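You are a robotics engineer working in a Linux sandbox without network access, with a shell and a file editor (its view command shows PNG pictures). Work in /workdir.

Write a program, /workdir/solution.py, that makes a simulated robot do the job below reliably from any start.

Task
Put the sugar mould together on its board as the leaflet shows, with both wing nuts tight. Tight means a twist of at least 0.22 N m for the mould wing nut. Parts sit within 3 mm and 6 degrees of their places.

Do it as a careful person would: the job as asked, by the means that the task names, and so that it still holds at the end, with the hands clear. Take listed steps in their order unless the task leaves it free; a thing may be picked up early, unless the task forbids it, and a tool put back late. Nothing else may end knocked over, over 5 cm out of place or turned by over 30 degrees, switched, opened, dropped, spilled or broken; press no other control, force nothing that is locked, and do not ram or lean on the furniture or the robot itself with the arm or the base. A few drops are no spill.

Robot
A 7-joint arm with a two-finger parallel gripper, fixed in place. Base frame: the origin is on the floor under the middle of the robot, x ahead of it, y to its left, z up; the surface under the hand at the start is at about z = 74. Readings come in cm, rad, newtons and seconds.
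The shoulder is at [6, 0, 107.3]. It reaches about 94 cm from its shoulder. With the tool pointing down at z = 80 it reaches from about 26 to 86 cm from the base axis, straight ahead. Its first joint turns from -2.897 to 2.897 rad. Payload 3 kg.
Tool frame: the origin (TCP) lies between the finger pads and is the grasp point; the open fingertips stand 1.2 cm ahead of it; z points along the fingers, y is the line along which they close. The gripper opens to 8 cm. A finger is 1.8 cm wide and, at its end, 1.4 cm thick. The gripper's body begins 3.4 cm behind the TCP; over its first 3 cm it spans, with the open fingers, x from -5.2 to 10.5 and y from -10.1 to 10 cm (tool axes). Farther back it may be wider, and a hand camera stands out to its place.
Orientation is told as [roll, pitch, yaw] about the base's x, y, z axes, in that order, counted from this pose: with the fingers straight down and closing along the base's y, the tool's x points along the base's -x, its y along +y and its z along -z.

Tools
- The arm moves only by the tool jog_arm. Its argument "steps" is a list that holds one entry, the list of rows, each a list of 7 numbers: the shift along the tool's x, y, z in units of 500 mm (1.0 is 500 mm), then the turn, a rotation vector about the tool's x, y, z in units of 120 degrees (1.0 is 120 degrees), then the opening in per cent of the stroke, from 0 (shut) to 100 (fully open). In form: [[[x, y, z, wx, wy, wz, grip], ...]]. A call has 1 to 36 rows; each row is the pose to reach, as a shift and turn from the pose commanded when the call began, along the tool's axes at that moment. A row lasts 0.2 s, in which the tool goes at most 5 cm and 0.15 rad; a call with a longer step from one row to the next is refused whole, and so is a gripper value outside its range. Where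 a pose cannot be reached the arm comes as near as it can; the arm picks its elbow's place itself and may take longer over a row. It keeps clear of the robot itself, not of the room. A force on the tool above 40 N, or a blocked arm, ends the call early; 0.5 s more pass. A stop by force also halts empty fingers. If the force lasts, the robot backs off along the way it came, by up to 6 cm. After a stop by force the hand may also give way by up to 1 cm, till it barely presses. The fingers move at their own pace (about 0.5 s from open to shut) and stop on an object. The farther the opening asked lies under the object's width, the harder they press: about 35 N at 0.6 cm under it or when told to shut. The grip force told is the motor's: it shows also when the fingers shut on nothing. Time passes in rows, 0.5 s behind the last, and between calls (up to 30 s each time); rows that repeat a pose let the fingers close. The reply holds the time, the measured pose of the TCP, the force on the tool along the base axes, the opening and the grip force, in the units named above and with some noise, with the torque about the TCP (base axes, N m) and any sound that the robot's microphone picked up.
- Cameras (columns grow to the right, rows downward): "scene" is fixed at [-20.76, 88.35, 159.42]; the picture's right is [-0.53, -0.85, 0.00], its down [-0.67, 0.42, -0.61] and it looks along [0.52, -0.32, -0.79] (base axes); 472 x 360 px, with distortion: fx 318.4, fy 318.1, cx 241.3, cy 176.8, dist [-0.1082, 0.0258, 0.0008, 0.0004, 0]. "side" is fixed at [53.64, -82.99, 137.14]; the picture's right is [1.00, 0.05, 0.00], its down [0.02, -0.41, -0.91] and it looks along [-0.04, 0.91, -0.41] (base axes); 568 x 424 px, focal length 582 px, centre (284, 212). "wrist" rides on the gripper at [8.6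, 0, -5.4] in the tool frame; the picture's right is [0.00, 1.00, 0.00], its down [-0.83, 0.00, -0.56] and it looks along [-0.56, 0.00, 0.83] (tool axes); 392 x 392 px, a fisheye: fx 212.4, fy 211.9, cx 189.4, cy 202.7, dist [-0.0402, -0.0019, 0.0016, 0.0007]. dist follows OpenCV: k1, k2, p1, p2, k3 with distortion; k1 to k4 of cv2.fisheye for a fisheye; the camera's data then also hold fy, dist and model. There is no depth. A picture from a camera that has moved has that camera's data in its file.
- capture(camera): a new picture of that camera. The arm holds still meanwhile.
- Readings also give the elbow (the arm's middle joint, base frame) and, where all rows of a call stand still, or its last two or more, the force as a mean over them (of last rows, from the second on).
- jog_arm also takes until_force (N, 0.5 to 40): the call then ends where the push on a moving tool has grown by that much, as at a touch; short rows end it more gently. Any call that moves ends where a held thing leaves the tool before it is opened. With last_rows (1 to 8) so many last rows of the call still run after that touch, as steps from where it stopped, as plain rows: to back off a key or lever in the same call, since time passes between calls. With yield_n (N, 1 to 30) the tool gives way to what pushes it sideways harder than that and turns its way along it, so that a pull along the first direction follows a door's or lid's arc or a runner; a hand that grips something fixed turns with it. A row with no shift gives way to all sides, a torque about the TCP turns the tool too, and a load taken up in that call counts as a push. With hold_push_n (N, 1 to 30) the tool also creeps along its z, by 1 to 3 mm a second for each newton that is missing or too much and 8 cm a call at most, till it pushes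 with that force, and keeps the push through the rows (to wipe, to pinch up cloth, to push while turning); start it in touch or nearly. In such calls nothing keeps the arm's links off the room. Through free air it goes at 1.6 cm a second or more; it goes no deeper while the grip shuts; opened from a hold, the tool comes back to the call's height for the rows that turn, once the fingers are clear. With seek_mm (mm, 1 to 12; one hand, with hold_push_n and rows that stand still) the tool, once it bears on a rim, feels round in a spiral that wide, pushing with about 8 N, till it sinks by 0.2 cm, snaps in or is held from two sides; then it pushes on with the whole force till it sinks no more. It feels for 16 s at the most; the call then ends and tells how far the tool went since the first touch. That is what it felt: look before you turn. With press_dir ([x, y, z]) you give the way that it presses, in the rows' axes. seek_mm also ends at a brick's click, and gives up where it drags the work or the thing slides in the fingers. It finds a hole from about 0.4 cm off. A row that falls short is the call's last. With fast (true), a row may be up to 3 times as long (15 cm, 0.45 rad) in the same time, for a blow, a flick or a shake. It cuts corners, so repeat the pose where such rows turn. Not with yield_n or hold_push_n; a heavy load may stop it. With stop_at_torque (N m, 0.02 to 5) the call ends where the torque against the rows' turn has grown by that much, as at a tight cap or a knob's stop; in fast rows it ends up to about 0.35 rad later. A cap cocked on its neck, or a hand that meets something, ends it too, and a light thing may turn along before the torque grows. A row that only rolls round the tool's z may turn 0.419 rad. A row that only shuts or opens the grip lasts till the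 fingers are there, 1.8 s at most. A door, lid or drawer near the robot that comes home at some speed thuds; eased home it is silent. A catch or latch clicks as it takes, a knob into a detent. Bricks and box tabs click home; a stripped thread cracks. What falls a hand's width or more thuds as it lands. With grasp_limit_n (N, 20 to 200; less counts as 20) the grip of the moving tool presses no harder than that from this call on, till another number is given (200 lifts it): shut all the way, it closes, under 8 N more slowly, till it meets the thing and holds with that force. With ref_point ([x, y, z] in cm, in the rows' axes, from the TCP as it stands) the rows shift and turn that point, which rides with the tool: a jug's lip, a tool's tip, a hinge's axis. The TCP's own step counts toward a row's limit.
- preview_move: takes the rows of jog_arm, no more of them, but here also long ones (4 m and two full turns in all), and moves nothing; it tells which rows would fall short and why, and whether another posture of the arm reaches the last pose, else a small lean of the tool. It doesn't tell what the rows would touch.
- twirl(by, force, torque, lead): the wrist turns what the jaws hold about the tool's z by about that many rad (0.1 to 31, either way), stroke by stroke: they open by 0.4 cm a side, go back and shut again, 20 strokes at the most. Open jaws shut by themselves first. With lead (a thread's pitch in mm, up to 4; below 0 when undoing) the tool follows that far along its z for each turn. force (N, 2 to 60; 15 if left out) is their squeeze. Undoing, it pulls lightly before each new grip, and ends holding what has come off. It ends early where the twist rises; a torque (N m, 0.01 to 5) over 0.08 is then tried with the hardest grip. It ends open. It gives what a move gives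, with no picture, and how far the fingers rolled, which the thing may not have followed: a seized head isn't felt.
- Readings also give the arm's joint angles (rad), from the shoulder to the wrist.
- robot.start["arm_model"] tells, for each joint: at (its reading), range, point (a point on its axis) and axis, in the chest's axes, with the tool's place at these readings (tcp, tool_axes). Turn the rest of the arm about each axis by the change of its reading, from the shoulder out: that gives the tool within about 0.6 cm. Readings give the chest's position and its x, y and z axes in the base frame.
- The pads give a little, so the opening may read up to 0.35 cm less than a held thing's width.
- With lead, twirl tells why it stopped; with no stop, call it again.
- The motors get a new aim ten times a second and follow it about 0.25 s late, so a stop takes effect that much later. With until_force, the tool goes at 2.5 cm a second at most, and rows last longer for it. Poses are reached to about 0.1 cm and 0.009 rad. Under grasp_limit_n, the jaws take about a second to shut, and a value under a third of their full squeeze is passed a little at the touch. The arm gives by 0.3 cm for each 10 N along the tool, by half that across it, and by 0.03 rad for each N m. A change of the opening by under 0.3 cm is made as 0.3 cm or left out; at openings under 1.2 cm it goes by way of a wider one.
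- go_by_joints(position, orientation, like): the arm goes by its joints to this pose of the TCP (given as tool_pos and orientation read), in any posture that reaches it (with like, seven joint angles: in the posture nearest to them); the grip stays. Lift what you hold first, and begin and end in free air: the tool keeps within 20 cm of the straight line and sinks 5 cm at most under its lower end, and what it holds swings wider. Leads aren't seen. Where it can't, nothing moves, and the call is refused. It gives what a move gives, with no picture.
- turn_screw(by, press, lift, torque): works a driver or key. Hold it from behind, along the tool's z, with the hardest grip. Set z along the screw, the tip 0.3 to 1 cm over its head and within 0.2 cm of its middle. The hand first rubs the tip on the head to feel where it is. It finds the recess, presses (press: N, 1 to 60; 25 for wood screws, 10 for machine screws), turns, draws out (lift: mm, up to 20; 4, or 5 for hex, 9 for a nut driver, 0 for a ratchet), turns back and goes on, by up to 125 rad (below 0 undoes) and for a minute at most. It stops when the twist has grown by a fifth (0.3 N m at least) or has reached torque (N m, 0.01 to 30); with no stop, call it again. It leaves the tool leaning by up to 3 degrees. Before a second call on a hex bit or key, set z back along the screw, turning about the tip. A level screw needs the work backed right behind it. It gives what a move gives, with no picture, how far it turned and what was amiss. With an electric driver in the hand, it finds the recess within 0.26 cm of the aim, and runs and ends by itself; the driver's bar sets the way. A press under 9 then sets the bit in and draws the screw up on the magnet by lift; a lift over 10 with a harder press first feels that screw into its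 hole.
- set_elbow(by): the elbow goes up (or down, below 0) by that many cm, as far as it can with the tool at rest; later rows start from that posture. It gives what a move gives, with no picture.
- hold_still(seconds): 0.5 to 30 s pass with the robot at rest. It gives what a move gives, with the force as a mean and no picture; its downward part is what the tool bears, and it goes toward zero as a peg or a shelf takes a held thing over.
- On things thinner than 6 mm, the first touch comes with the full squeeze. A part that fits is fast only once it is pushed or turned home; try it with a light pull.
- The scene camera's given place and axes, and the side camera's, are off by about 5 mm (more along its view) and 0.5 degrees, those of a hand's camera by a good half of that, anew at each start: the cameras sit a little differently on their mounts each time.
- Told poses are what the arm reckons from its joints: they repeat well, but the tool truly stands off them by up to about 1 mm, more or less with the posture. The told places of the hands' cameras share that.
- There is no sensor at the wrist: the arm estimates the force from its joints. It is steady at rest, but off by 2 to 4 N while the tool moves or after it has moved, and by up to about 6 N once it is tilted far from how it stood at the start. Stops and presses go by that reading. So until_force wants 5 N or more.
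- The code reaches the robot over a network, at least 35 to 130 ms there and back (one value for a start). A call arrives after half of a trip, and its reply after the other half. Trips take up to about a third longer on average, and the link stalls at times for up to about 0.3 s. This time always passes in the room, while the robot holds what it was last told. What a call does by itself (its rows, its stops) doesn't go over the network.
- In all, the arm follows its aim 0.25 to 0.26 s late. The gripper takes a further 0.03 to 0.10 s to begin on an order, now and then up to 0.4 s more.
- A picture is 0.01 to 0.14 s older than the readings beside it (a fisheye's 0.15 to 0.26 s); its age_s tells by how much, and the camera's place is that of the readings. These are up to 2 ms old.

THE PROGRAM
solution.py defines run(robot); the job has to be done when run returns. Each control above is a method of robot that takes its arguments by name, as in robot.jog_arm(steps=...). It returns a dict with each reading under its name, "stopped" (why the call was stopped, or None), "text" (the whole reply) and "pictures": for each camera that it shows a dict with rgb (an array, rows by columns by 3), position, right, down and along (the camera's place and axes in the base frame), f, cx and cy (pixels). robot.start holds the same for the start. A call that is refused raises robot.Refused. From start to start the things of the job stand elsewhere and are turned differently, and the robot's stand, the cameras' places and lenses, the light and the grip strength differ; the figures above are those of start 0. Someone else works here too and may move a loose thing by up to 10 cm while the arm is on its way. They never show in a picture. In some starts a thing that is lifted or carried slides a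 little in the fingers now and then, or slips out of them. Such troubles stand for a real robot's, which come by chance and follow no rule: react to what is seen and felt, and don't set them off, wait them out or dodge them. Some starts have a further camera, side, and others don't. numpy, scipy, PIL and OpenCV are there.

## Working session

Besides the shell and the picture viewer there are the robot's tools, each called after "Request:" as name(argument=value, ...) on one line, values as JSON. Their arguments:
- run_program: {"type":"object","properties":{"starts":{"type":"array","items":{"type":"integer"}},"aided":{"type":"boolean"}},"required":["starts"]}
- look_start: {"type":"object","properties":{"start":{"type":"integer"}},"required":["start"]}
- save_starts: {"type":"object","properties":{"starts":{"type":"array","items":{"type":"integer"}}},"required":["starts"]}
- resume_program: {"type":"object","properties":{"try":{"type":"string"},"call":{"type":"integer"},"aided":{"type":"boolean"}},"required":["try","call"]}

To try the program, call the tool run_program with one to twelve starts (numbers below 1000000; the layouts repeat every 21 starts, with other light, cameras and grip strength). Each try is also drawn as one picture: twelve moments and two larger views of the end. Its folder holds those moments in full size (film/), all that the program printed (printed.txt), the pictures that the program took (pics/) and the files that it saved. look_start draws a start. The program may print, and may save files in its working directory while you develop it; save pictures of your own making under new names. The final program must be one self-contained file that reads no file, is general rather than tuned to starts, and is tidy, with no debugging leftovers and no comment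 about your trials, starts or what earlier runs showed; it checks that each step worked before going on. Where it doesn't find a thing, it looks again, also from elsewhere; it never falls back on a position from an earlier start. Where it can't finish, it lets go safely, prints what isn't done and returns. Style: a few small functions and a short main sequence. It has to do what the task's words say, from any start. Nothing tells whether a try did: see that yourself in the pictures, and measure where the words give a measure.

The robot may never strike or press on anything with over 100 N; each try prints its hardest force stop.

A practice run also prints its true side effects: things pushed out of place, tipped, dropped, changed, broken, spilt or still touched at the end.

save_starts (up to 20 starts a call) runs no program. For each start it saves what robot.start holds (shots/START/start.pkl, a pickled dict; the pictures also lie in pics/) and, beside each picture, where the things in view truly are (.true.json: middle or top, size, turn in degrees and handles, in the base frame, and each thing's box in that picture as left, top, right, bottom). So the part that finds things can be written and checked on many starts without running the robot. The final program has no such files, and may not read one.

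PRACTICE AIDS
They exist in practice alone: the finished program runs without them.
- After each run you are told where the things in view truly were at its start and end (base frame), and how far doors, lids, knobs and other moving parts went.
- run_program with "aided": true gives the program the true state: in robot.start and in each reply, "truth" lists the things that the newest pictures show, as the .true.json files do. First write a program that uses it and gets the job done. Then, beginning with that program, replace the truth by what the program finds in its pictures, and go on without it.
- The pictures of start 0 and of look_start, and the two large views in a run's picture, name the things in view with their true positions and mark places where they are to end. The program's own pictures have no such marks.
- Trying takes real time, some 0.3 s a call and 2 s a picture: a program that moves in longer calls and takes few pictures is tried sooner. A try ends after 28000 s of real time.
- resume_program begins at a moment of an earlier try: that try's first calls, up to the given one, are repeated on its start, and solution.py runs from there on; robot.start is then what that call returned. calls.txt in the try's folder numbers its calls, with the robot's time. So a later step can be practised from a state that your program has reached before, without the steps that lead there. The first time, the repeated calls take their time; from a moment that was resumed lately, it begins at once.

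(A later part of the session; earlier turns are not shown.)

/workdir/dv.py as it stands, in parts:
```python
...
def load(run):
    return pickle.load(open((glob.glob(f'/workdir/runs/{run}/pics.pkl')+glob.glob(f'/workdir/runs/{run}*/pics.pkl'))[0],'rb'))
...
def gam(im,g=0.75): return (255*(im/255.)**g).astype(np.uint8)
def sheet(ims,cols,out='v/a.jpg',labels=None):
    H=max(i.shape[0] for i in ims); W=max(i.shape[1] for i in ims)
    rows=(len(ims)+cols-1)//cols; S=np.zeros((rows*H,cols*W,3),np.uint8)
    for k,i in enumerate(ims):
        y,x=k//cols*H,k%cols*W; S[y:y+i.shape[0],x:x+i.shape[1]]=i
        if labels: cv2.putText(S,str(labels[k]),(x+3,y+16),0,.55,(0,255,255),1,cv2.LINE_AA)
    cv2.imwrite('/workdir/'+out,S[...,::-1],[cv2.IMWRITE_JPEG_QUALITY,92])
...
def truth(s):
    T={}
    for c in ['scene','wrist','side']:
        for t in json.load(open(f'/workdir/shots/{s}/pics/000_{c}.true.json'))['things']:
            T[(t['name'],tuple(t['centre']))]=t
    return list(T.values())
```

```bash
cd /workdir; ls; ls src runs; cat src/p0_head.py src/p1_shapes.py
```

```text
cal.pkl
d2.py
dv.py
mk.sh
pics
runs
shots
solution.py
src
start0
up.py
v
runs:
002_start1
003_start0
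004_start0
005_start0
006_start0
007_start0
007_start1
007_start10
007_start12
007_start16
007_start17
007_start18
007_start2
007_start7
007_start8

src:
arm0.py
board0.py
geo.py
p0_head.py
p1_shapes.py
p2_fit.py
x1.py
"""Assembles the sugar mould: rails, pegs, end blocks, slats, combs, clamp bars, wing nuts.

Lengths are in cm and angles in rad. A pose is a 4 x 4 matrix in the base frame.
"""
import itertools

import cv2
import numpy as np
from numpy.linalg import inv, norm
from scipy import ndimage
from scipy.spatial import ConvexHull, cKDTree
from scipy.spatial.transform import Rotation

PI = np.pi
TABLE = 74.0
SHOULDER = np.array([6.0, 0.0, 107.3])
FINGERS_DOWN = np.diag([-1.0, 1.0, -1.0, 1.0])


# ---------------------------------------------------------------- poses

def pose(place=(0, 0, 0), axes=np.eye(3)):
    T = np.eye(4)
    T[:3, :3], T[:3, 3] = axes, place
    return T


def shift(x=0.0, y=0.0, z=0.0):
    return pose((x, y, z))


def turn(axis, angle):
    return pose(axes=Rotation.from_euler(axis, angle).as_matrix())


def nudge(six):
    """The pose given by a shift and a rotation vector."""
    return pose(six[:3], cv2.Rodrigues(np.array(six[3:], float))[0])


def gap(A, B):
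    """The shift and rotation vector that lead from pose A to pose B, in A's axes."""
    D = inv(A) @ B
    return np.r_[D[:3, 3], Rotation.from_matrix(D[:3, :3]).as_rotvec()]


def apply(T, points):
    return np.asarray(points) @ T[:3, :3].T + T[:3, 3]


def flat(x, y, yaw=0.0, z=TABLE):
    return shift(x, y, z) @ turn("z", yaw)


def wrap(angle):
    return (angle + PI) % (2 * PI) - PI


def unit(v):
    return v / (norm(v, axis=-1, keepdims=True) + 1e-12)


# ---------------------------------------------------------------- shapes

def box(xs, ys, zs):
    return np.array(list(itertools.product(xs, ys, zs)), float)


def lathe(*rings, x=0.0, y=0.0):
    """A round piece about the z axis; each ring is (radius, height)."""
    a = np.arange(24) * PI / 12
    return np.vstack([np.c_[x + r * np.cos(a), y + r * np.sin(a), np.full(24, z)] for r, z in rings])


def lands(half, notches):
    """What is left of the span -half..half between the notches (middle, width)."""
    cuts = sorted([-half, half] + [m + s * w / 2 for m, w in notches for s in (-1, 1)])
    return list(zip(cuts[::2], cuts[1::2]))


def both(half):
    return -half, half


class Shape:
    """A union of convex pieces, with points sampled along its edges and the rims of its holes."""

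    def __init__(self, pieces, holes=(), step=0.25):
        hulls = [ConvexHull(p) for p in pieces]
        self.faces = [np.unique(h.equations.round(6) + 0.0, axis=0) for h in hulls]
        self.corners = np.vstack(pieces)
        self.low, self.high = self.corners.min(0), self.corners.max(0)
        rows = np.vstack([self.edges(h, step) for h in hulls] + [self.rim(*h) for h in holes])
        p, a, b = rows[:, :3], rows[:, 6:9], rows[:, 9:]
        buried = self.holds(p + 0.02 * a - 0.01 * b) | self.holds(p + 0.02 * b - 0.01 * a) | self.holds(p + 0.02 * (a + b))
        self.points, self.tangents, self.face_a, self.face_b = np.hsplit(rows[~buried], 4)

    @staticmethod
    def edges(hull, step):
        rows = []
        for i, neighbours in enumerate(hull.neighbors):
            for k, j in enumerate(neighbours):
                a, b = hull.equations[i, :3], hull.equations[j, :3]
                if j > i and a @ b < 0.9999:
                    p, q = hull.points[np.delete(hull.simplices[i], k)]
                    n = max(1, round(norm(q - p) / step))
                    rows += [np.r_[p + (q - p) * (m + 0.5) / n, unit(q - p), a, b] for m in range(n)]
        return np.array(rows)

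    @staticmethod
    def rim(x, y, z, radius):
        out = np.array([(np.cos(a), np.sin(a), 0) for a in np.arange(16) * PI / 8])
        up = np.tile([0.0, 0.0, 1.0], (16, 1))
        return np.c_[[x, y, z + 0.015] + radius * out, np.cross(up, out), up, -out]

    def holds(self, points):
        return np.any([(points @ f[:, :3].T + f[:, 3]).max(1) < 0 for f in self.faces], axis=0)

    def hides(self, eye, points):
        """Which of the points lie behind this shape, as seen from the eye."""
        hidden = np.zeros(len(points), bool)
        for f in self.faces:
            start, slope = f[:, :3] @ eye + f[:, 3], (points - eye) @ f[:, :3].T + 1e-12
            cross = -start / slope
            hidden |= np.where(slope < 0, cross, 0).max(1, initial=0) < np.where(slope > 0, cross, 1).min(1, initial=1)
        return hidden

    def distance(self, points):
        """The distance of each point from the shape (about; below zero inside)."""
        return np.min([(points @ f[:, :3].T + f[:, 3]).max(1) for f in self.faces], axis=0)


def hand_pieces(opening):
    """The gripper's convex pieces in the tool frame: two fingers, body, boxes, flange."""
    pieces = []
    for s in (-1, 1):
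        def slab(y0, y1, z):
            return box(both(1.0), (s * (opening / 2 + y0), s * (opening / 2 + y1)), [z])
        pieces += [np.vstack([slab(0, 1.45, 1.15), slab(0, 1.45, -0.85)]),
                   np.vstack([slab(0.8, 1.5, -0.85), slab(1.7, 2.6, -2.5)]),
                   np.vstack([slab(0.9, 2.6, -2.5), slab(0.9, 2.6, -3.6)])]
    body = np.vstack([box(both(x), both(10.3), [z]) for x, z in ((1.9, -3.4), (2.6, -5.5), (3.2, -11.5))])
    return pieces + [body, box((-5.3, -2.6), both(2.5), (-8.6, -4.6)), box((7.9, 11.1), both(1.5), (-8.6, -5.1)),
                     lathe((4.6, -11.0), (4.6, -24.0))]


# Each part has its origin under its middle, with x along its length. A peg's origin is under its head.
DECK, GROOVE, STUD_TOP = 2.4, 2.0, 7.6        # heights over the table: board's top, grooves' floor, studs' tips
RAIL_Y, STUD_X, PEG_X, COMB_Y = 7.9, 13.4, 6.3, 2.4
SLAT_XS = (-8.4, -4.2, 0.0, 4.2, 8.4)

BOARD = Shape([box(both(17.0), both(10.5), (0, GROOVE))]
              + [box(both(17.0), ys, (GROOVE, DECK)) for ys in lands(10.5, [(y, 2.38) for y in both(RAIL_Y)])]
              + [box((s * 15.7, s * 17.0), (y - 1.19, y + 1.19), (GROOVE, DECK)) for s in (-1, 1) for y in both(RAIL_Y)],
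              [(x, y, GROOVE, 0.47) for x in both(PEG_X) for y in both(RAIL_Y)], step=0.4)
STUDS = Shape([lathe((0.4, DECK), (0.4, STUD_TOP), x=x) for x in both(STUD_X)])
RAIL = Shape([box(both(15.6), (-1.1, 0.5), (0, 3.2))]
             + [box(xs, (0.5, 1.1), (0, 3.2))
                for xs in lands(15.6, [(x, 0.95) for x in SLAT_XS] + [(x, 2.55) for x in both(STUD_X)])],
             [(x, 0, 3.2, 0.5) for x in both(PEG_X)])
BLOCK = Shape([box(both(7.325), (-1.2, 0.52), (0, 2.8))]
              + [box(xs, (0.52, 1.2), (0, 2.8)) for xs in lands(7.325, [(x, 1.0) for x in both(COMB_Y)])],
              [(0, 0, 2.8, 0.53)])
SLAT = Shape([box(both(7.325), both(0.395), (0, 1.35))]
             + [box(xs, both(0.395), (1.35, 2.8)) for xs in lands(7.325, [(x, 1.0) for x in both(COMB_Y)])])
COMB = Shape([box(both(12.8), both(0.395), (1.45, 2.8))]
             + [box(xs, both(0.395), (0, 1.45)) for xs in lands(12.8, [(x, 1.0) for x in SLAT_XS])])
BAR = Shape([box(both(9.9), both(1.3), (0.8, 2.0))] + [box((s * 9.15, s * 9.9), both(1.3), (0, 0.8)) for s in (-1, 1)],
            [(0, 0, 2.0, 0.54)])
PEG = Shape([lathe((0.9, 0), (0.9, 1.6)), lathe((0.46, 0), (0.46, -4.05), (0.26, -4.4))], step=0.15)
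WING = ((0.75, 0.3), (1.93, 0.95), (2.1, 1.65), (1.93, 2.22), (1.3, 2.22), (0.75, 1.15))
NUT = Shape([lathe((0.8, 0), (0.8, 1.2))]
            + [np.array([(s * x, y, z) for x, z in WING for y in both(0.15)]) for s in (-1, 1)], step=0.15)
```

```bash
cd /workdir; cat src/p2_fit.py; echo ------; cat d2.py; echo ------; cat dv.py; echo -----; cat src/board0.py; echo -----; cat src/arm0.py; echo ----; cat src/x1.py
```

```text
# ---------------------------------------------------------------- pictures and fitting

class View:
    """One picture with its camera. For the wrist camera, mount corrects the told camera pose."""

    def __init__(self, picture, tool=None, opening=8.0, mount=np.eye(4)):
        self.rgb = picture["rgb"].astype(np.float32)
        self.told = pose(picture["position"], np.c_[picture["right"], picture["down"], picture["along"]])
        self.focal = np.array([picture["f"], picture.get("fy", picture["f"])])
        self.centre = np.array([picture["cx"], picture["cy"]])
        self.dist = np.r_[picture.get("dist", []), np.zeros(5)]
        self.fisheye = picture.get("model") == "fisheye"
        self.tool, self.mount = tool, mount
        self.hand = None if tool is None else Shape(hand_pieces(opening)[:7], step=50)

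    @property
    def camera(self):
        return self.told @ self.mount

    def pixels(self, seen):
        """Pixel positions of points given in the camera's axes."""
        k, r = self.dist, np.hypot(seen[..., 0], seen[..., 1]) + 1e-9
        if self.fisheye:
            a = np.arctan2(r, seen[..., 2])
            bent = a * (1 + np.polyval([k[3], k[2], k[1], k[0], 0], a * a))
        else:
            a = np.minimum(r / np.maximum(seen[..., 2], 1e-3), 1.5)
            bent = a * (1 + np.polyval([k[4], k[1], k[0], 0], a * a))
        return self.centre + self.focal * seen[..., :2] * (bent / r)[..., None]

    def project(self, points):
        return self.pixels(apply(inv(self.camera), points))

    def sample(self, px, image=None, how=cv2.INTER_LINEAR):
        return cv2.remap(self.rgb if image is None else image, px.astype(np.float32), None, how)

    def shows(self, points):
        """Which points (base frame) lie inside the picture and not behind the gripper."""
        px = self.project(points)
        inside = ((px > 4) & (px < np.array(self.rgb.shape[1::-1]) - 5)).all(1)
        if self.fisheye:
            inside &= norm(px - self.centre, axis=1) < 0.93 * self.focal[0]
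        if self.hand:
            to_tool = inv(self.tool)
            inside &= ~self.hand.hides(apply(to_tool, self.camera[:3, 3]), apply(to_tool, points))
        return inside


def outline(view, shape, T, others):
    """Indices of the shape's edge points that the view shows clearly, if the shape lies at T."""
    eye = apply(inv(T), view.camera[:3, 3])
    sight = unit(eye - shape.points)
    a, b = (sight * shape.face_a).sum(1), (sight * shape.face_b).sum(1)
    sharp = (shape.face_a * shape.face_b).sum(1) < 0.6
    index = np.flatnonzero((a * b < 0) | (sharp & (a > 0)))
    lifted = shape.points[index] + 0.02 * (shape.face_a[index] + shape.face_b[index])
    world = apply(T, lifted)
    clear = ~shape.hides(eye, lifted) & view.shows(world)
    for other, U in others:
        clear &= ~other.hides(apply(inv(U), view.camera[:3, 3]), apply(inv(U), world))
    return index[clear]


def find_edges(view, shape, T, index, reach):
    """Looks across each edge for the sharpest change of colour within reach (cm).

    Gives the edge points, the picture's normals there, the pixels found and the contrast.
    """
    world = apply(T, shape.points[index])
    px = view.project(world)
    along = unit(view.project(apply(T, shape.points[index] + 0.02 * shape.tangents[index])) - px)
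    across = along[:, ::-1] * [1, -1]
    span = np.clip(reach * view.focal[0] / norm(world - view.camera[:3, 3], axis=1), 1.6, 16)
    pairs = cKDTree(px).query_pairs(6, output_type="ndarray")
    i, j = np.r_[pairs, pairs[:, ::-1]].T
    apart = abs(((px[j] - px[i]) * across[i]).sum(1))
    crowded = (apart > 0.5) & (apart < 2.2) & (abs((along[i] * along[j]).sum(1)) > 0.97)
    steps = np.arange(-np.ceil(span.max()) - 2, np.ceil(span.max()) + 2.1, 0.5)
    line = px[:, None] + steps[:, None] * across[:, None]
    profile = sum(view.sample(line + s * along[:, None], how=cv2.INTER_CUBIC) for s in (-0.8, 0, 0.8)) / 3
    slope = ndimage.gaussian_filter1d(profile, 1.2, axis=1, order=1) * 2
    slope = np.sqrt((slope ** 2).sum(2) + 3 * ((slope - slope.mean(2, keepdims=True)) ** 2).sum(2))
    slope /= profile.mean((1, 2))[:, None] + 15
    peak = (slope >= np.roll(slope, 1, 1)) & (slope > np.roll(slope, -1, 1)) & (abs(steps) <= span[:, None])
    merit = np.sqrt(slope) * peak * np.exp(-0.7 * (steps / span[:, None]) ** 2)
    best, rows = merit.argmax(1).clip(1, len(steps) - 2), np.arange(len(px))
    left, top, right = (slope[rows, best + d] for d in (-1, 0, 1))
    offset = steps[best] + 0.25 * ((left - right) / (left - 2 * top + right - 1e-9)).clip(-1, 1)
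    contrast = top * (merit.max(1) > 0)
    contrast[i[crowded]] *= 0.2
    return shape.points[index], across, px + offset[:, None] * across, contrast


def fit(shape, T, views, spread, reaches=(0.3, 0.15, 0.06), others=(), mount_spread=None):
    """Moves the shape from pose T till its edges lie on those in the views.

    spread is how far each of the six freedoms (shape's axes) may be off. With mount_spread the wrist camera's
    mount is fitted too. Gives the pose, the share of edges that agree, and how uncertain the pose still is.
    """
    spread = np.r_[spread, np.zeros(6) if mount_spread is None else mount_spread]
    free, state, mount = np.flatnonzero(spread), np.zeros(12), views[0].mount
    share, doubt = 0.0, spread.copy()

    def misses(state):
        placed, moved = T @ nudge(state[:6]), nudge(state[6:])
        return np.concatenate([((v.pixels(apply(inv(v.camera @ moved) @ placed, p)) - px) * n).sum(1)
                               for v, (p, n, px, _) in found])

    for reach in reaches:
        placed, found = T @ nudge(state[:6]), []
        for view in views:
            view.mount, kept = view.mount @ nudge(state[6:]), view.mount
            index = outline(view, shape, placed, others)
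            if len(index) > 5:
                found.append((view, find_edges(view, shape, placed, index, reach)))
            view.mount = kept
        if not found:
            return T, 0.0, spread[:6]
        contrast = np.concatenate([f[3] for _, f in found])
        trust = np.clip(contrast / 0.25, 0, 1) ** 2
        for _ in range(4):
            miss = misses(state)
            J = np.array([misses(state + 1e-4 * np.eye(12)[k]) - miss for k in free]).T / 1e-4
            scale = max(0.3, 1.2 * np.sqrt(np.median(miss[trust > 0.1] ** 2))) if (trust > 0.1).any() else 1.0
            weight = trust / (1 + (miss / (1.5 * scale)) ** 2) ** 2 / (3 * scale) ** 2
            H = J.T @ (J * weight[:, None]) + np.diag(spread[free] ** -2.0)
            state[free] -= np.linalg.solve(H, J.T @ (weight * miss) + state[free] / spread[free] ** 2)
        doubt[free] = np.sqrt(np.diag(inv(H)))
        share = np.mean((abs(misses(state)) < 0.7) & (contrast > 0.05))
    if mount_spread is not None:
        for view in views:
            view.mount = mount @ nudge(state[6:])
    return T @ nudge(state[:6]), share, doubt[:6]
------
import pickle,glob,json,time,os,sys
for f in sorted(glob.glob('/workdir/src/p[0-9]*.py')): exec(compile(open(f).read(),f,'exec'))
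np.set_printoptions(precision=3,suppress=True,linewidth=200)
from dv import sheet,gam,truth,load
def views(P,mount=np.eye(4)):
    out=[]
    for p in P:
        tool=p.get('tool')
        if tool is None: tool=pose(p['tool_pos'],Rotation.from_euler('xyz',p['orientation']).as_matrix())@FINGERS_DOWN
        v=View(p,tool,p.get('width',8.0),mount); v.name=p['name']; v.pic=p; out.append(v)
    return out
def crop(v,c,w,n=500,h=None,items=(),g=.7):
    h=h or w; C=v.camera; c=np.asarray(c,float); d=unit(c-C[:3,3]); r=-C[:3,0]; r=unit(r-d*(r@d)); dn=np.cross(d,r); m=int(n*h/w)
    A,B=np.meshgrid(np.linspace(-w/2,w/2,n),np.linspace(-h/2,h/2,m))
    im=gam(v.sample(v.project(c+A[...,None]*r+B[...,None]*dn),how=cv2.INTER_CUBIC).clip(0,255),g)
    for sh,T in items:
        q=apply(T,sh.points[outline(v,sh,T,[])])-C[:3,3]; q=q*(norm(c-C[:3,3])/(q@d))[:,None]
        for x,y in zip((q@r/w+.5)*(n-1),(q@dn/h+.5)*(m-1)):
            if abs(x)<5000 and abs(y)<5000: cv2.circle(im,(int(x*16),int(y*16)),14,(0,255,255),-1,cv2.LINE_AA,4)
    return im
def six(T): return np.r_[T[:3,3],Rotation.from_matrix(T[:3,:3]).as_euler('xyz')]
def dims(shape,sets,sym=(0,1),perview=.03,minn=8,lens=False):
    "sets: list of (T,views,others). linear solve for mirrored plane offsets"
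    keys={}; blocks=[]
    def key(p,n):
        q=p.copy(); m=n.copy()
        for a in sym:
            if q[a]<0 or (abs(q[a])<1e-6 and m[a]<0): q[a]*=-1; m[a]*=-1
        k=int(np.argmax(abs(m)))
        if abs(m[k])>.9999: return [(f'{"xyz"[k]}={q[k]:.2f}',m[k])]
        return None
    R=[];n0=0
    for T,V,others in sets:
        base=n0; n0+=6
        for v in V:
            idx=outline(v,shape,T,others)
            if len(idx)<6: continue
            p,n,px,c=find_edges(v,shape,T,idx,.1); M=inv(v.camera)@T
            f=lambda q:((v.pixels(apply(M,q))-px)*n).sum(1)
            r=f(p); G=np.array([f(p+1e-4*e)-r for e in np.eye(3)]).T/1e-4
            Jp=np.c_[G,np.cross(p,G)]; vb=n0; n0+=6
            for i in range(len(idx)):
                a,b=shape.face_a[idx[i]],shape.face_b[idx[i]]; e={}
                ka,kb=key(p[i],a),key(p[i],b)
                if abs(p[i][2]*1000-round(p[i][2],1)*1000-15)<1 and a[2]>.99 and abs(b[2])<1e-6 and abs(round(p[i][2],1)-p[i][2])>.01:
                    cpos=p[i]+b*.5
                    e['hole_r']=-G[i]@b; e['hole_z']=G[i][2]
                    if abs(cpos[0])>1: e['hole_x']=G[i][0]*np.sign(cpos[0])
                    e['hole_y']=G[i][1]*(np.sign(cpos[1]) if abs(cpos[1])>1 else 1)
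                else:
                    for k,m in ((ka,a),(kb,b)):
                        if k: e[k[0][0]]=e.get(k[0][0],0)+G[i]@m*k[0][1]
                if lens:
                    u=(px[i]-v.centre); e['f%']=u@n[i]/100; e['cx']=n[i][0]; e['cy']=n[i][1]; e['k1%']=u@n[i]/100*(u@u)/212**2
                R.append((r[i],min(c[i]/.25,1),base,vb,Jp[i],e))
        blocks.append(base)
    for x in R:
        for k in x[5]: keys[k]=keys.get(k,0)+(x[1]>.4)
    K=sorted(keys); A=np.zeros((len(R),n0+len(K))); y=np.array([x[0] for x in R]); w0=np.array([x[1] for x in R])**2
    for i,x in enumerate(R):
        A[i,x[2]:x[2]+6]=x[4]; A[i,x[3]:x[3]+6]=x[4]
        for k,g in x[5].items(): A[i,n0+K.index(k)]=g
    pr=np.r_[np.tile([perview]*3+[perview/25]*3,n0//6),[1 if k in('f%','cx','cy','k1%') else .15 for k in K]]
    for b in blocks: pr[b:b+6]=[.05,.05,.03,.002,.002,.01]
    x=np.zeros(A.shape[1])
    for it in range(8):
        res=y+A@x; w=w0/(1+(res/.5)**2)**2/.5**2
        H=A.T@(A*w[:,None])+np.diag(pr**-2.); x=-np.linalg.solve(H,A.T@(w*y))
    sd=np.sqrt(np.diag(inv(H)))
    print('  '.join(f'{k}:{x[n0+i]:+.3f}({sd[n0+i]:.3f})' for i,k in enumerate(K) if keys[k]>=minn),'| med res %.2f'%np.median(abs(res[w0>.3])))
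def calibrate(P,V):
    T,sh,d=fit(BOARD,P[0].get('B',flat(42,52,-PI/4)),V,[1,1,.01,.001,.001,.05],(1.2,.8,.4))
    return fit(BOARD,T,V,[1,1,.1,.002,.002,.05],(.5,.3,.15,.06,.06),mount_spread=[.3,.3,.3,.01,.01,.01])[0]
SH={'side rail':(RAIL,0),'end block':(BLOCK,90),'long comb':(COMB,0),'red clamp bar':(BAR,90),'cross slat':(SLAT,90)}
def grid(v,T,xs,zs,res=.0125,y=0,g=.7):
    A,B=np.meshgrid(np.arange(*xs,res),np.arange(zs[1],zs[0],-res))
    im=gam(v.sample(v.project(apply(T,np.stack([A,A*0+y,B],-1))),how=cv2.INTER_CUBIC).clip(0,255),g)
    for k in np.arange(np.ceil(xs[0]*2)/2,xs[1],.5):
        x=int(round((k-xs[0])/res)); im[::(3 if k%1==0 else 8),min(x,im.shape[1]-1)]=(0,255,255)
        if k%1==0: cv2.putText(im,'%d'%k,(x+2,12),0,.4,(255,255,255))
    for k in np.arange(np.ceil(zs[0]*2)/2,zs[1],.5):
        yy=int(round((zs[1]-k)/res)); im[min(yy,im.shape[0]-1),::(3 if k%1==0 else 8)]=(0,255,255)
        if k%1==0: cv2.putText(im,'%d'%k,(2,yy-2),0,.4,(255,255,255))
    return im
------
import sys; sys.path.insert(0,'/workdir/src')
from geo import *
import pickle,glob
def load(run):
    return pickle.load(open((glob.glob(f'/workdir/runs/{run}/pics.pkl')+glob.glob(f'/workdir/runs/{run}*/pics.pkl'))[0],'rb'))
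def aim(pic,c,w,n=600,h=None,gamma=0.75):
    "virtual pinhole view centred on c, w cm wide at c, z up"
    h=h or w; p=np.asarray(pic['position']); d=np.asarray(c,float)-p; d/=np.linalg.norm(d)
    r=-np.asarray(pic['right']); r=r-d*(r@d); r/=np.linalg.norm(r); dn=np.cross(d,r)
    A,B=np.meshgrid(np.linspace(-w/2,w/2,n),np.linspace(-h/2,h/2,int(n*h/w)))
    uv=project(pic,np.asarray(c)+A[...,None]*r+B[...,None]*dn).astype(np.float32)
    return gam(cv2.remap(pic['rgb'],uv[...,0],uv[...,1],cv2.INTER_CUBIC),gamma)
def gam(im,g=0.75): return (255*(im/255.)**g).astype(np.uint8)
def sheet(ims,cols,out='v/a.jpg',labels=None):
    H=max(i.shape[0] for i in ims); W=max(i.shape[1] for i in ims)
    rows=(len(ims)+cols-1)//cols; S=np.zeros((rows*H,cols*W,3),np.uint8)
    for k,i in enumerate(ims):
        y,x=k//cols*H,k%cols*W; S[y:y+i.shape[0],x:x+i.shape[1]]=i
        if labels: cv2.putText(S,str(labels[k]),(x+3,y+16),0,.55,(0,255,255),1,cv2.LINE_AA)
    cv2.imwrite('/workdir/'+out,S[...,::-1],[cv2.IMWRITE_JPEG_QUALITY,92])
import json
def truth(s):
    T={}
    for c in ['scene','wrist','side']:
        for t in json.load(open(f'/workdir/shots/{s}/pics/000_{c}.true.json'))['things']:
            T[(t['name'],tuple(t['centre']))]=t
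    return list(T.values())
-----
from scipy import ndimage, signal
def find_board(pics):
    res=0.5; n=400
    ax=(np.arange(n)-n/2)*res
    X,Y=np.meshgrid(ax+20,ax,indexing='ij'); P=np.stack([X,Y,np.full_like(X,76.4)],-1)
    W=np.zeros((n,n),np.float32); G=W.copy(); N=W.copy()
    for pic in pics:
        l=np.log(cv2.GaussianBlur(pic['rgb'].astype(np.float32),(0,0),0.8)+4)
        a=l[...,0]-l[...,1]; b=l[...,1]-l[...,2]
        green=(a<-0.1)&(b>-0.1); lum=l[...,1]-np.median(l[...,1][green])
        wood=(a>0.05)&(a<0.45)&(b>0.1)&(b<0.6)&(lum<0.75)
        ok=np.ones(a.shape,np.float32)
        if pic.get('model')=='fisheye':
            v,u=np.indices(a.shape); ok=((np.hypot(u-pic['cx'],v-pic['cy'])<195)&(v<262)).astype(np.float32)
        uv=project(pic,P).astype(np.float32)
        m=cv2.remap(np.dstack([wood*ok,green*ok,ok]).astype(np.float32),uv[...,0],uv[...,1],cv2.INTER_LINEAR)
        W+=m[...,0];G+=m[...,1];N+=m[...,2]
    W/=np.maximum(N,1);G/=np.maximum(N,1)
    k=np.arange(-50,51)*res; A,B=np.meshgrid(k,k,indexing='ij'); best=[]
    for yaw in np.radians(np.arange(0,180,3)):
        u=A*np.cos(yaw)+B*np.sin(yaw); v=-A*np.sin(yaw)+B*np.cos(yaw)
        d=np.maximum(abs(u)-17.1,abs(v)-10.5); I=(d<0).astype(np.float32); O=((d>0.5)&(d<3.5)).astype(np.float32)
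        s=cv2.filter2D(W-2*G,-1,I/I.sum())+cv2.filter2D(G-W,-1,O/O.sum())
        i=np.unravel_index(s.argmax(),s.shape); best.append((s[i],X[i],Y[i],yaw))
    s,x,y,yaw=max(best)
    if -(x-6)*np.sin(yaw)+y*np.cos(yaw)<0: yaw-=np.pi
    return s,x,y,yaw
-----
import pickle
SHOULDER=np.array([6,0,107.3]); CAM=np.array([8.6,0,-5.4])
def pose(p=(0,0,0),R=np.eye(3)):
    T=np.eye(4); T[:3,:3]=R; T[:3,3]=p; return T
def turn(axis,angle): return Rot.from_euler(axis,angle).as_matrix()
def down(yaw,pitch=0.0,roll=0.0):
    return turn('z',yaw)@turn('y',-pitch)@turn('x',roll)@R_DOWN
inv=np.linalg.inv
def between(A,B,step=4.0,ang=0.13):
    w=Rot.from_matrix(A[:3,:3].T@B[:3,:3]).as_rotvec(); d=B[:3,3]-A[:3,3]
    n=max(1,int(np.ceil(max(np.linalg.norm(d)/step,np.linalg.norm(w)/ang))))
    return [pose(A[:3,3]+d*i/n,A[:3,:3]@Rot.from_rotvec(w*i/n).as_matrix()) for i in range(1,n+1)]
class Arm:
    def __init__(s,robot):
        s.r=robot; s.g=min(100,robot.start['gripper_width']/8*100); s.pics=[]; s.note(robot.start)
    def note(s,r):
        s.last=r; s.T=pose(r['tool_pos'],Rot.from_euler('xyz',r['orientation']).as_matrix()@R_DOWN); return r
    def run(s,poses,g=None,**kw):
        s.g=s.g if g is None else g
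        for i in range(0,len(poses),36):
            rel=[inv(s.T)@P for P in poses[i:i+36]]
            rows=[[*(P[:3,3]/50),*(Rot.from_matrix(P[:3,:3]).as_rotvec()/np.radians(120)),s.g] for P in rel]
            r=s.note(s.r.jog_arm(steps=[np.array(rows).tolist()],**kw))
            if r['stopped'] or 'out of reach' in r['text']:
                print('STOP',r['stopped'],[l for l in r['text'].split('\n') if 'reach' in l]); return False
        return True
    def go(s,*Ts,g=None,step=4.0,hold=1,**kw):
        L=[];A=s.T
        for B in Ts: L+=between(A,B,step); A=B
        return s.run(L+[A]*hold,g,**kw)
    def snap(s,name='',cam='wrist'):
        r=s.r.capture(camera=cam); pic=r['pictures'][cam]; pic['name']=name
        pic['tool']=s.T; pic['q']=s.last['joint angles']; pic['width']=s.last['gripper_width']; pic['truth']=r.get('truth')
        s.pics.append(pic); return pic
    def save(s): pickle.dump(s.pics,open('pics.pkl','wb'))
    def err(s,T):
        E=inv(T)@s.T
        return np.round(s.T[:3,3]-T[:3,3],2),np.round(Rot.from_matrix(E[:3,:3]).as_rotvec(),3)
----
def run(robot):
    a=Arm(robot)
    P=robot.start['pictures']
    s,x,y,yaw=find_board([P['scene'],P['wrist']])
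    B=pose([x,y,74],turn('z',yaw)); phi=np.arctan2(y,x-6)
    T=a.T.copy(); T[2,3]=106; a.go(T)
    def cam_at(u,v,h,pitch):
        c=(B@[u,v,h,1])[:3]; d=c[:2]-[6,0]; r=np.hypot(*d); c[:2]=[6,0]+d*np.clip(r,30,66)/r
        R=down(yaw+np.pi/2,pitch); return pose(c-R@CAM,R)
    for u,v in [(46,-12),(46,10),(23,10),(23,-12),(0,-12),(0,8),(-23,10),(-23,-12),(-46,-12),(-46,10)]:
        a.go(cam_at(u,v,31,-0.26),hold=2); a.snap('survey')
    a.go(pose([x,y,100],down(phi)))
    for h,pitch in [(-1.57,0),(0,0),(0,-.55),(1.57,0),(3.0,0),(3.0,-.45)]:
        p=np.array([x,y,92.]); 
        a.go(pose(p,down(phi+h,pitch)),hold=2); a.snap('cal')
    for p in a.pics: p['B']=B
    a.save()
```

View /workdir/start0/pics/000_scene.png

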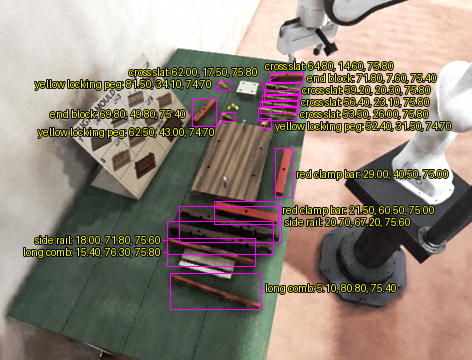

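```bash
cd /workdir; cat > /tmp/a.py <<'E'
exec(open('d2.py').read())
P=load('007_start0')
sheet([gam(p['rgb']) for p in P[:12]],4)
s=pickle.load(open('shots/0/start.pkl','rb'))
print(s.keys()); print(s['arm_model']); print(s['text'])
print(truth(0)[:3])
E
python /tmp/a.py
```

```text
dict_keys(['stopped', 'text', 'time_s', 'tool_pos', 'orientation', 'contact_force', 'moment', 'gripper_width', 'finger_force', 'joint angles', 'elbow', 'chest position', 'chest axes', 'pictures', 'arm_model'])
{'at': [0.64891, -0.30892, 0.0192, 2.35969, 0.00803, 1.09048, 0.66183], 'range': [[-2.86234, 2.86234], [-1.72788, 1.72788], [-2.86234, 2.86234], [0.10472, 3.03687], [-2.86234, 2.86234], [-0.57596, 3.12414], [-3.64774, 2.07694]], 'point': [[6.0, 0.0, 0.0], [6.0, 0.0, 0.0], [-1.65, -5.81, 30.1], [4.51, -0.93, 32.61], [34.3, 22.46, 22.19], [34.3, 22.46, 22.19], [41.22, 27.89, 11.5]], 'axis': [[0.0, 0.0, 1.0], [-0.6044, 0.7967, 0.0], [-0.2422, -0.1837, 0.9527], [-0.6188, 0.7855, -0.0058], [0.6984, 0.5467, -0.4618], [-0.6159, 0.7878, 0.0013], [-0.0006, 0.0011, -1.0]], 'slides': [False, False, False, False, False, False, False], 'tcp': [41.22, 27.9, 1.5], 'tool_axes': [[-1.0, -0.0017, 0.0006], [-0.0017, 1.0, 0.0011], [-0.0006, 0.0011, -1.0]]}
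time_s: 0.0
tool_pos: [41.18, 27.92, 108.79]
orientation: [0.002, 0.0, 0.002]
contact_force: [0.0, 0.0, 0.0]
moment: [0.0, 0.0, 0.0]
gripper_width: 7.99
finger_force: 0.0
joint angles: [0.649, -0.309, 0.019, 2.36, 0.009, 1.091, 0.661]
elbow: [4.49, -0.91, 139.89]
chest position: [0.02, -0.01, 107.3]
chest axes: [[1.0, 0.0002, 0.0], [-0.0002, 1.0, 0.0], [0.0, 0.0, 1.0]]
[{'name': 'side rail', 'centre': [20.7, 67.2, 75.6], 'size': [31.2, 2.2, 3.2], 'yaw': 42.0, 'tilt': 0, 'foot_top_z': [74.0, 77.2], 'box': [139, 173, 239, 212]}, {'name': 'end block', 'centre': [69.8, 49.8, 75.4], 'size': [2.4, 14.7, 2.8], 'yaw': 30.0, 'tilt': 0, 'foot_top_z': [74.0, 76.8], 'box': [353, 205, 396, 239]}, {'name': 'long comb', 'centre': [5.1, 80.8, 75.4], 'size': [25.6, 0.8, 2.8], 'yaw': -140.0, 'tilt': 0, 'foot_top_z': [74.0, 76.8], 'box': [108, 161, 188, 188]}]
```

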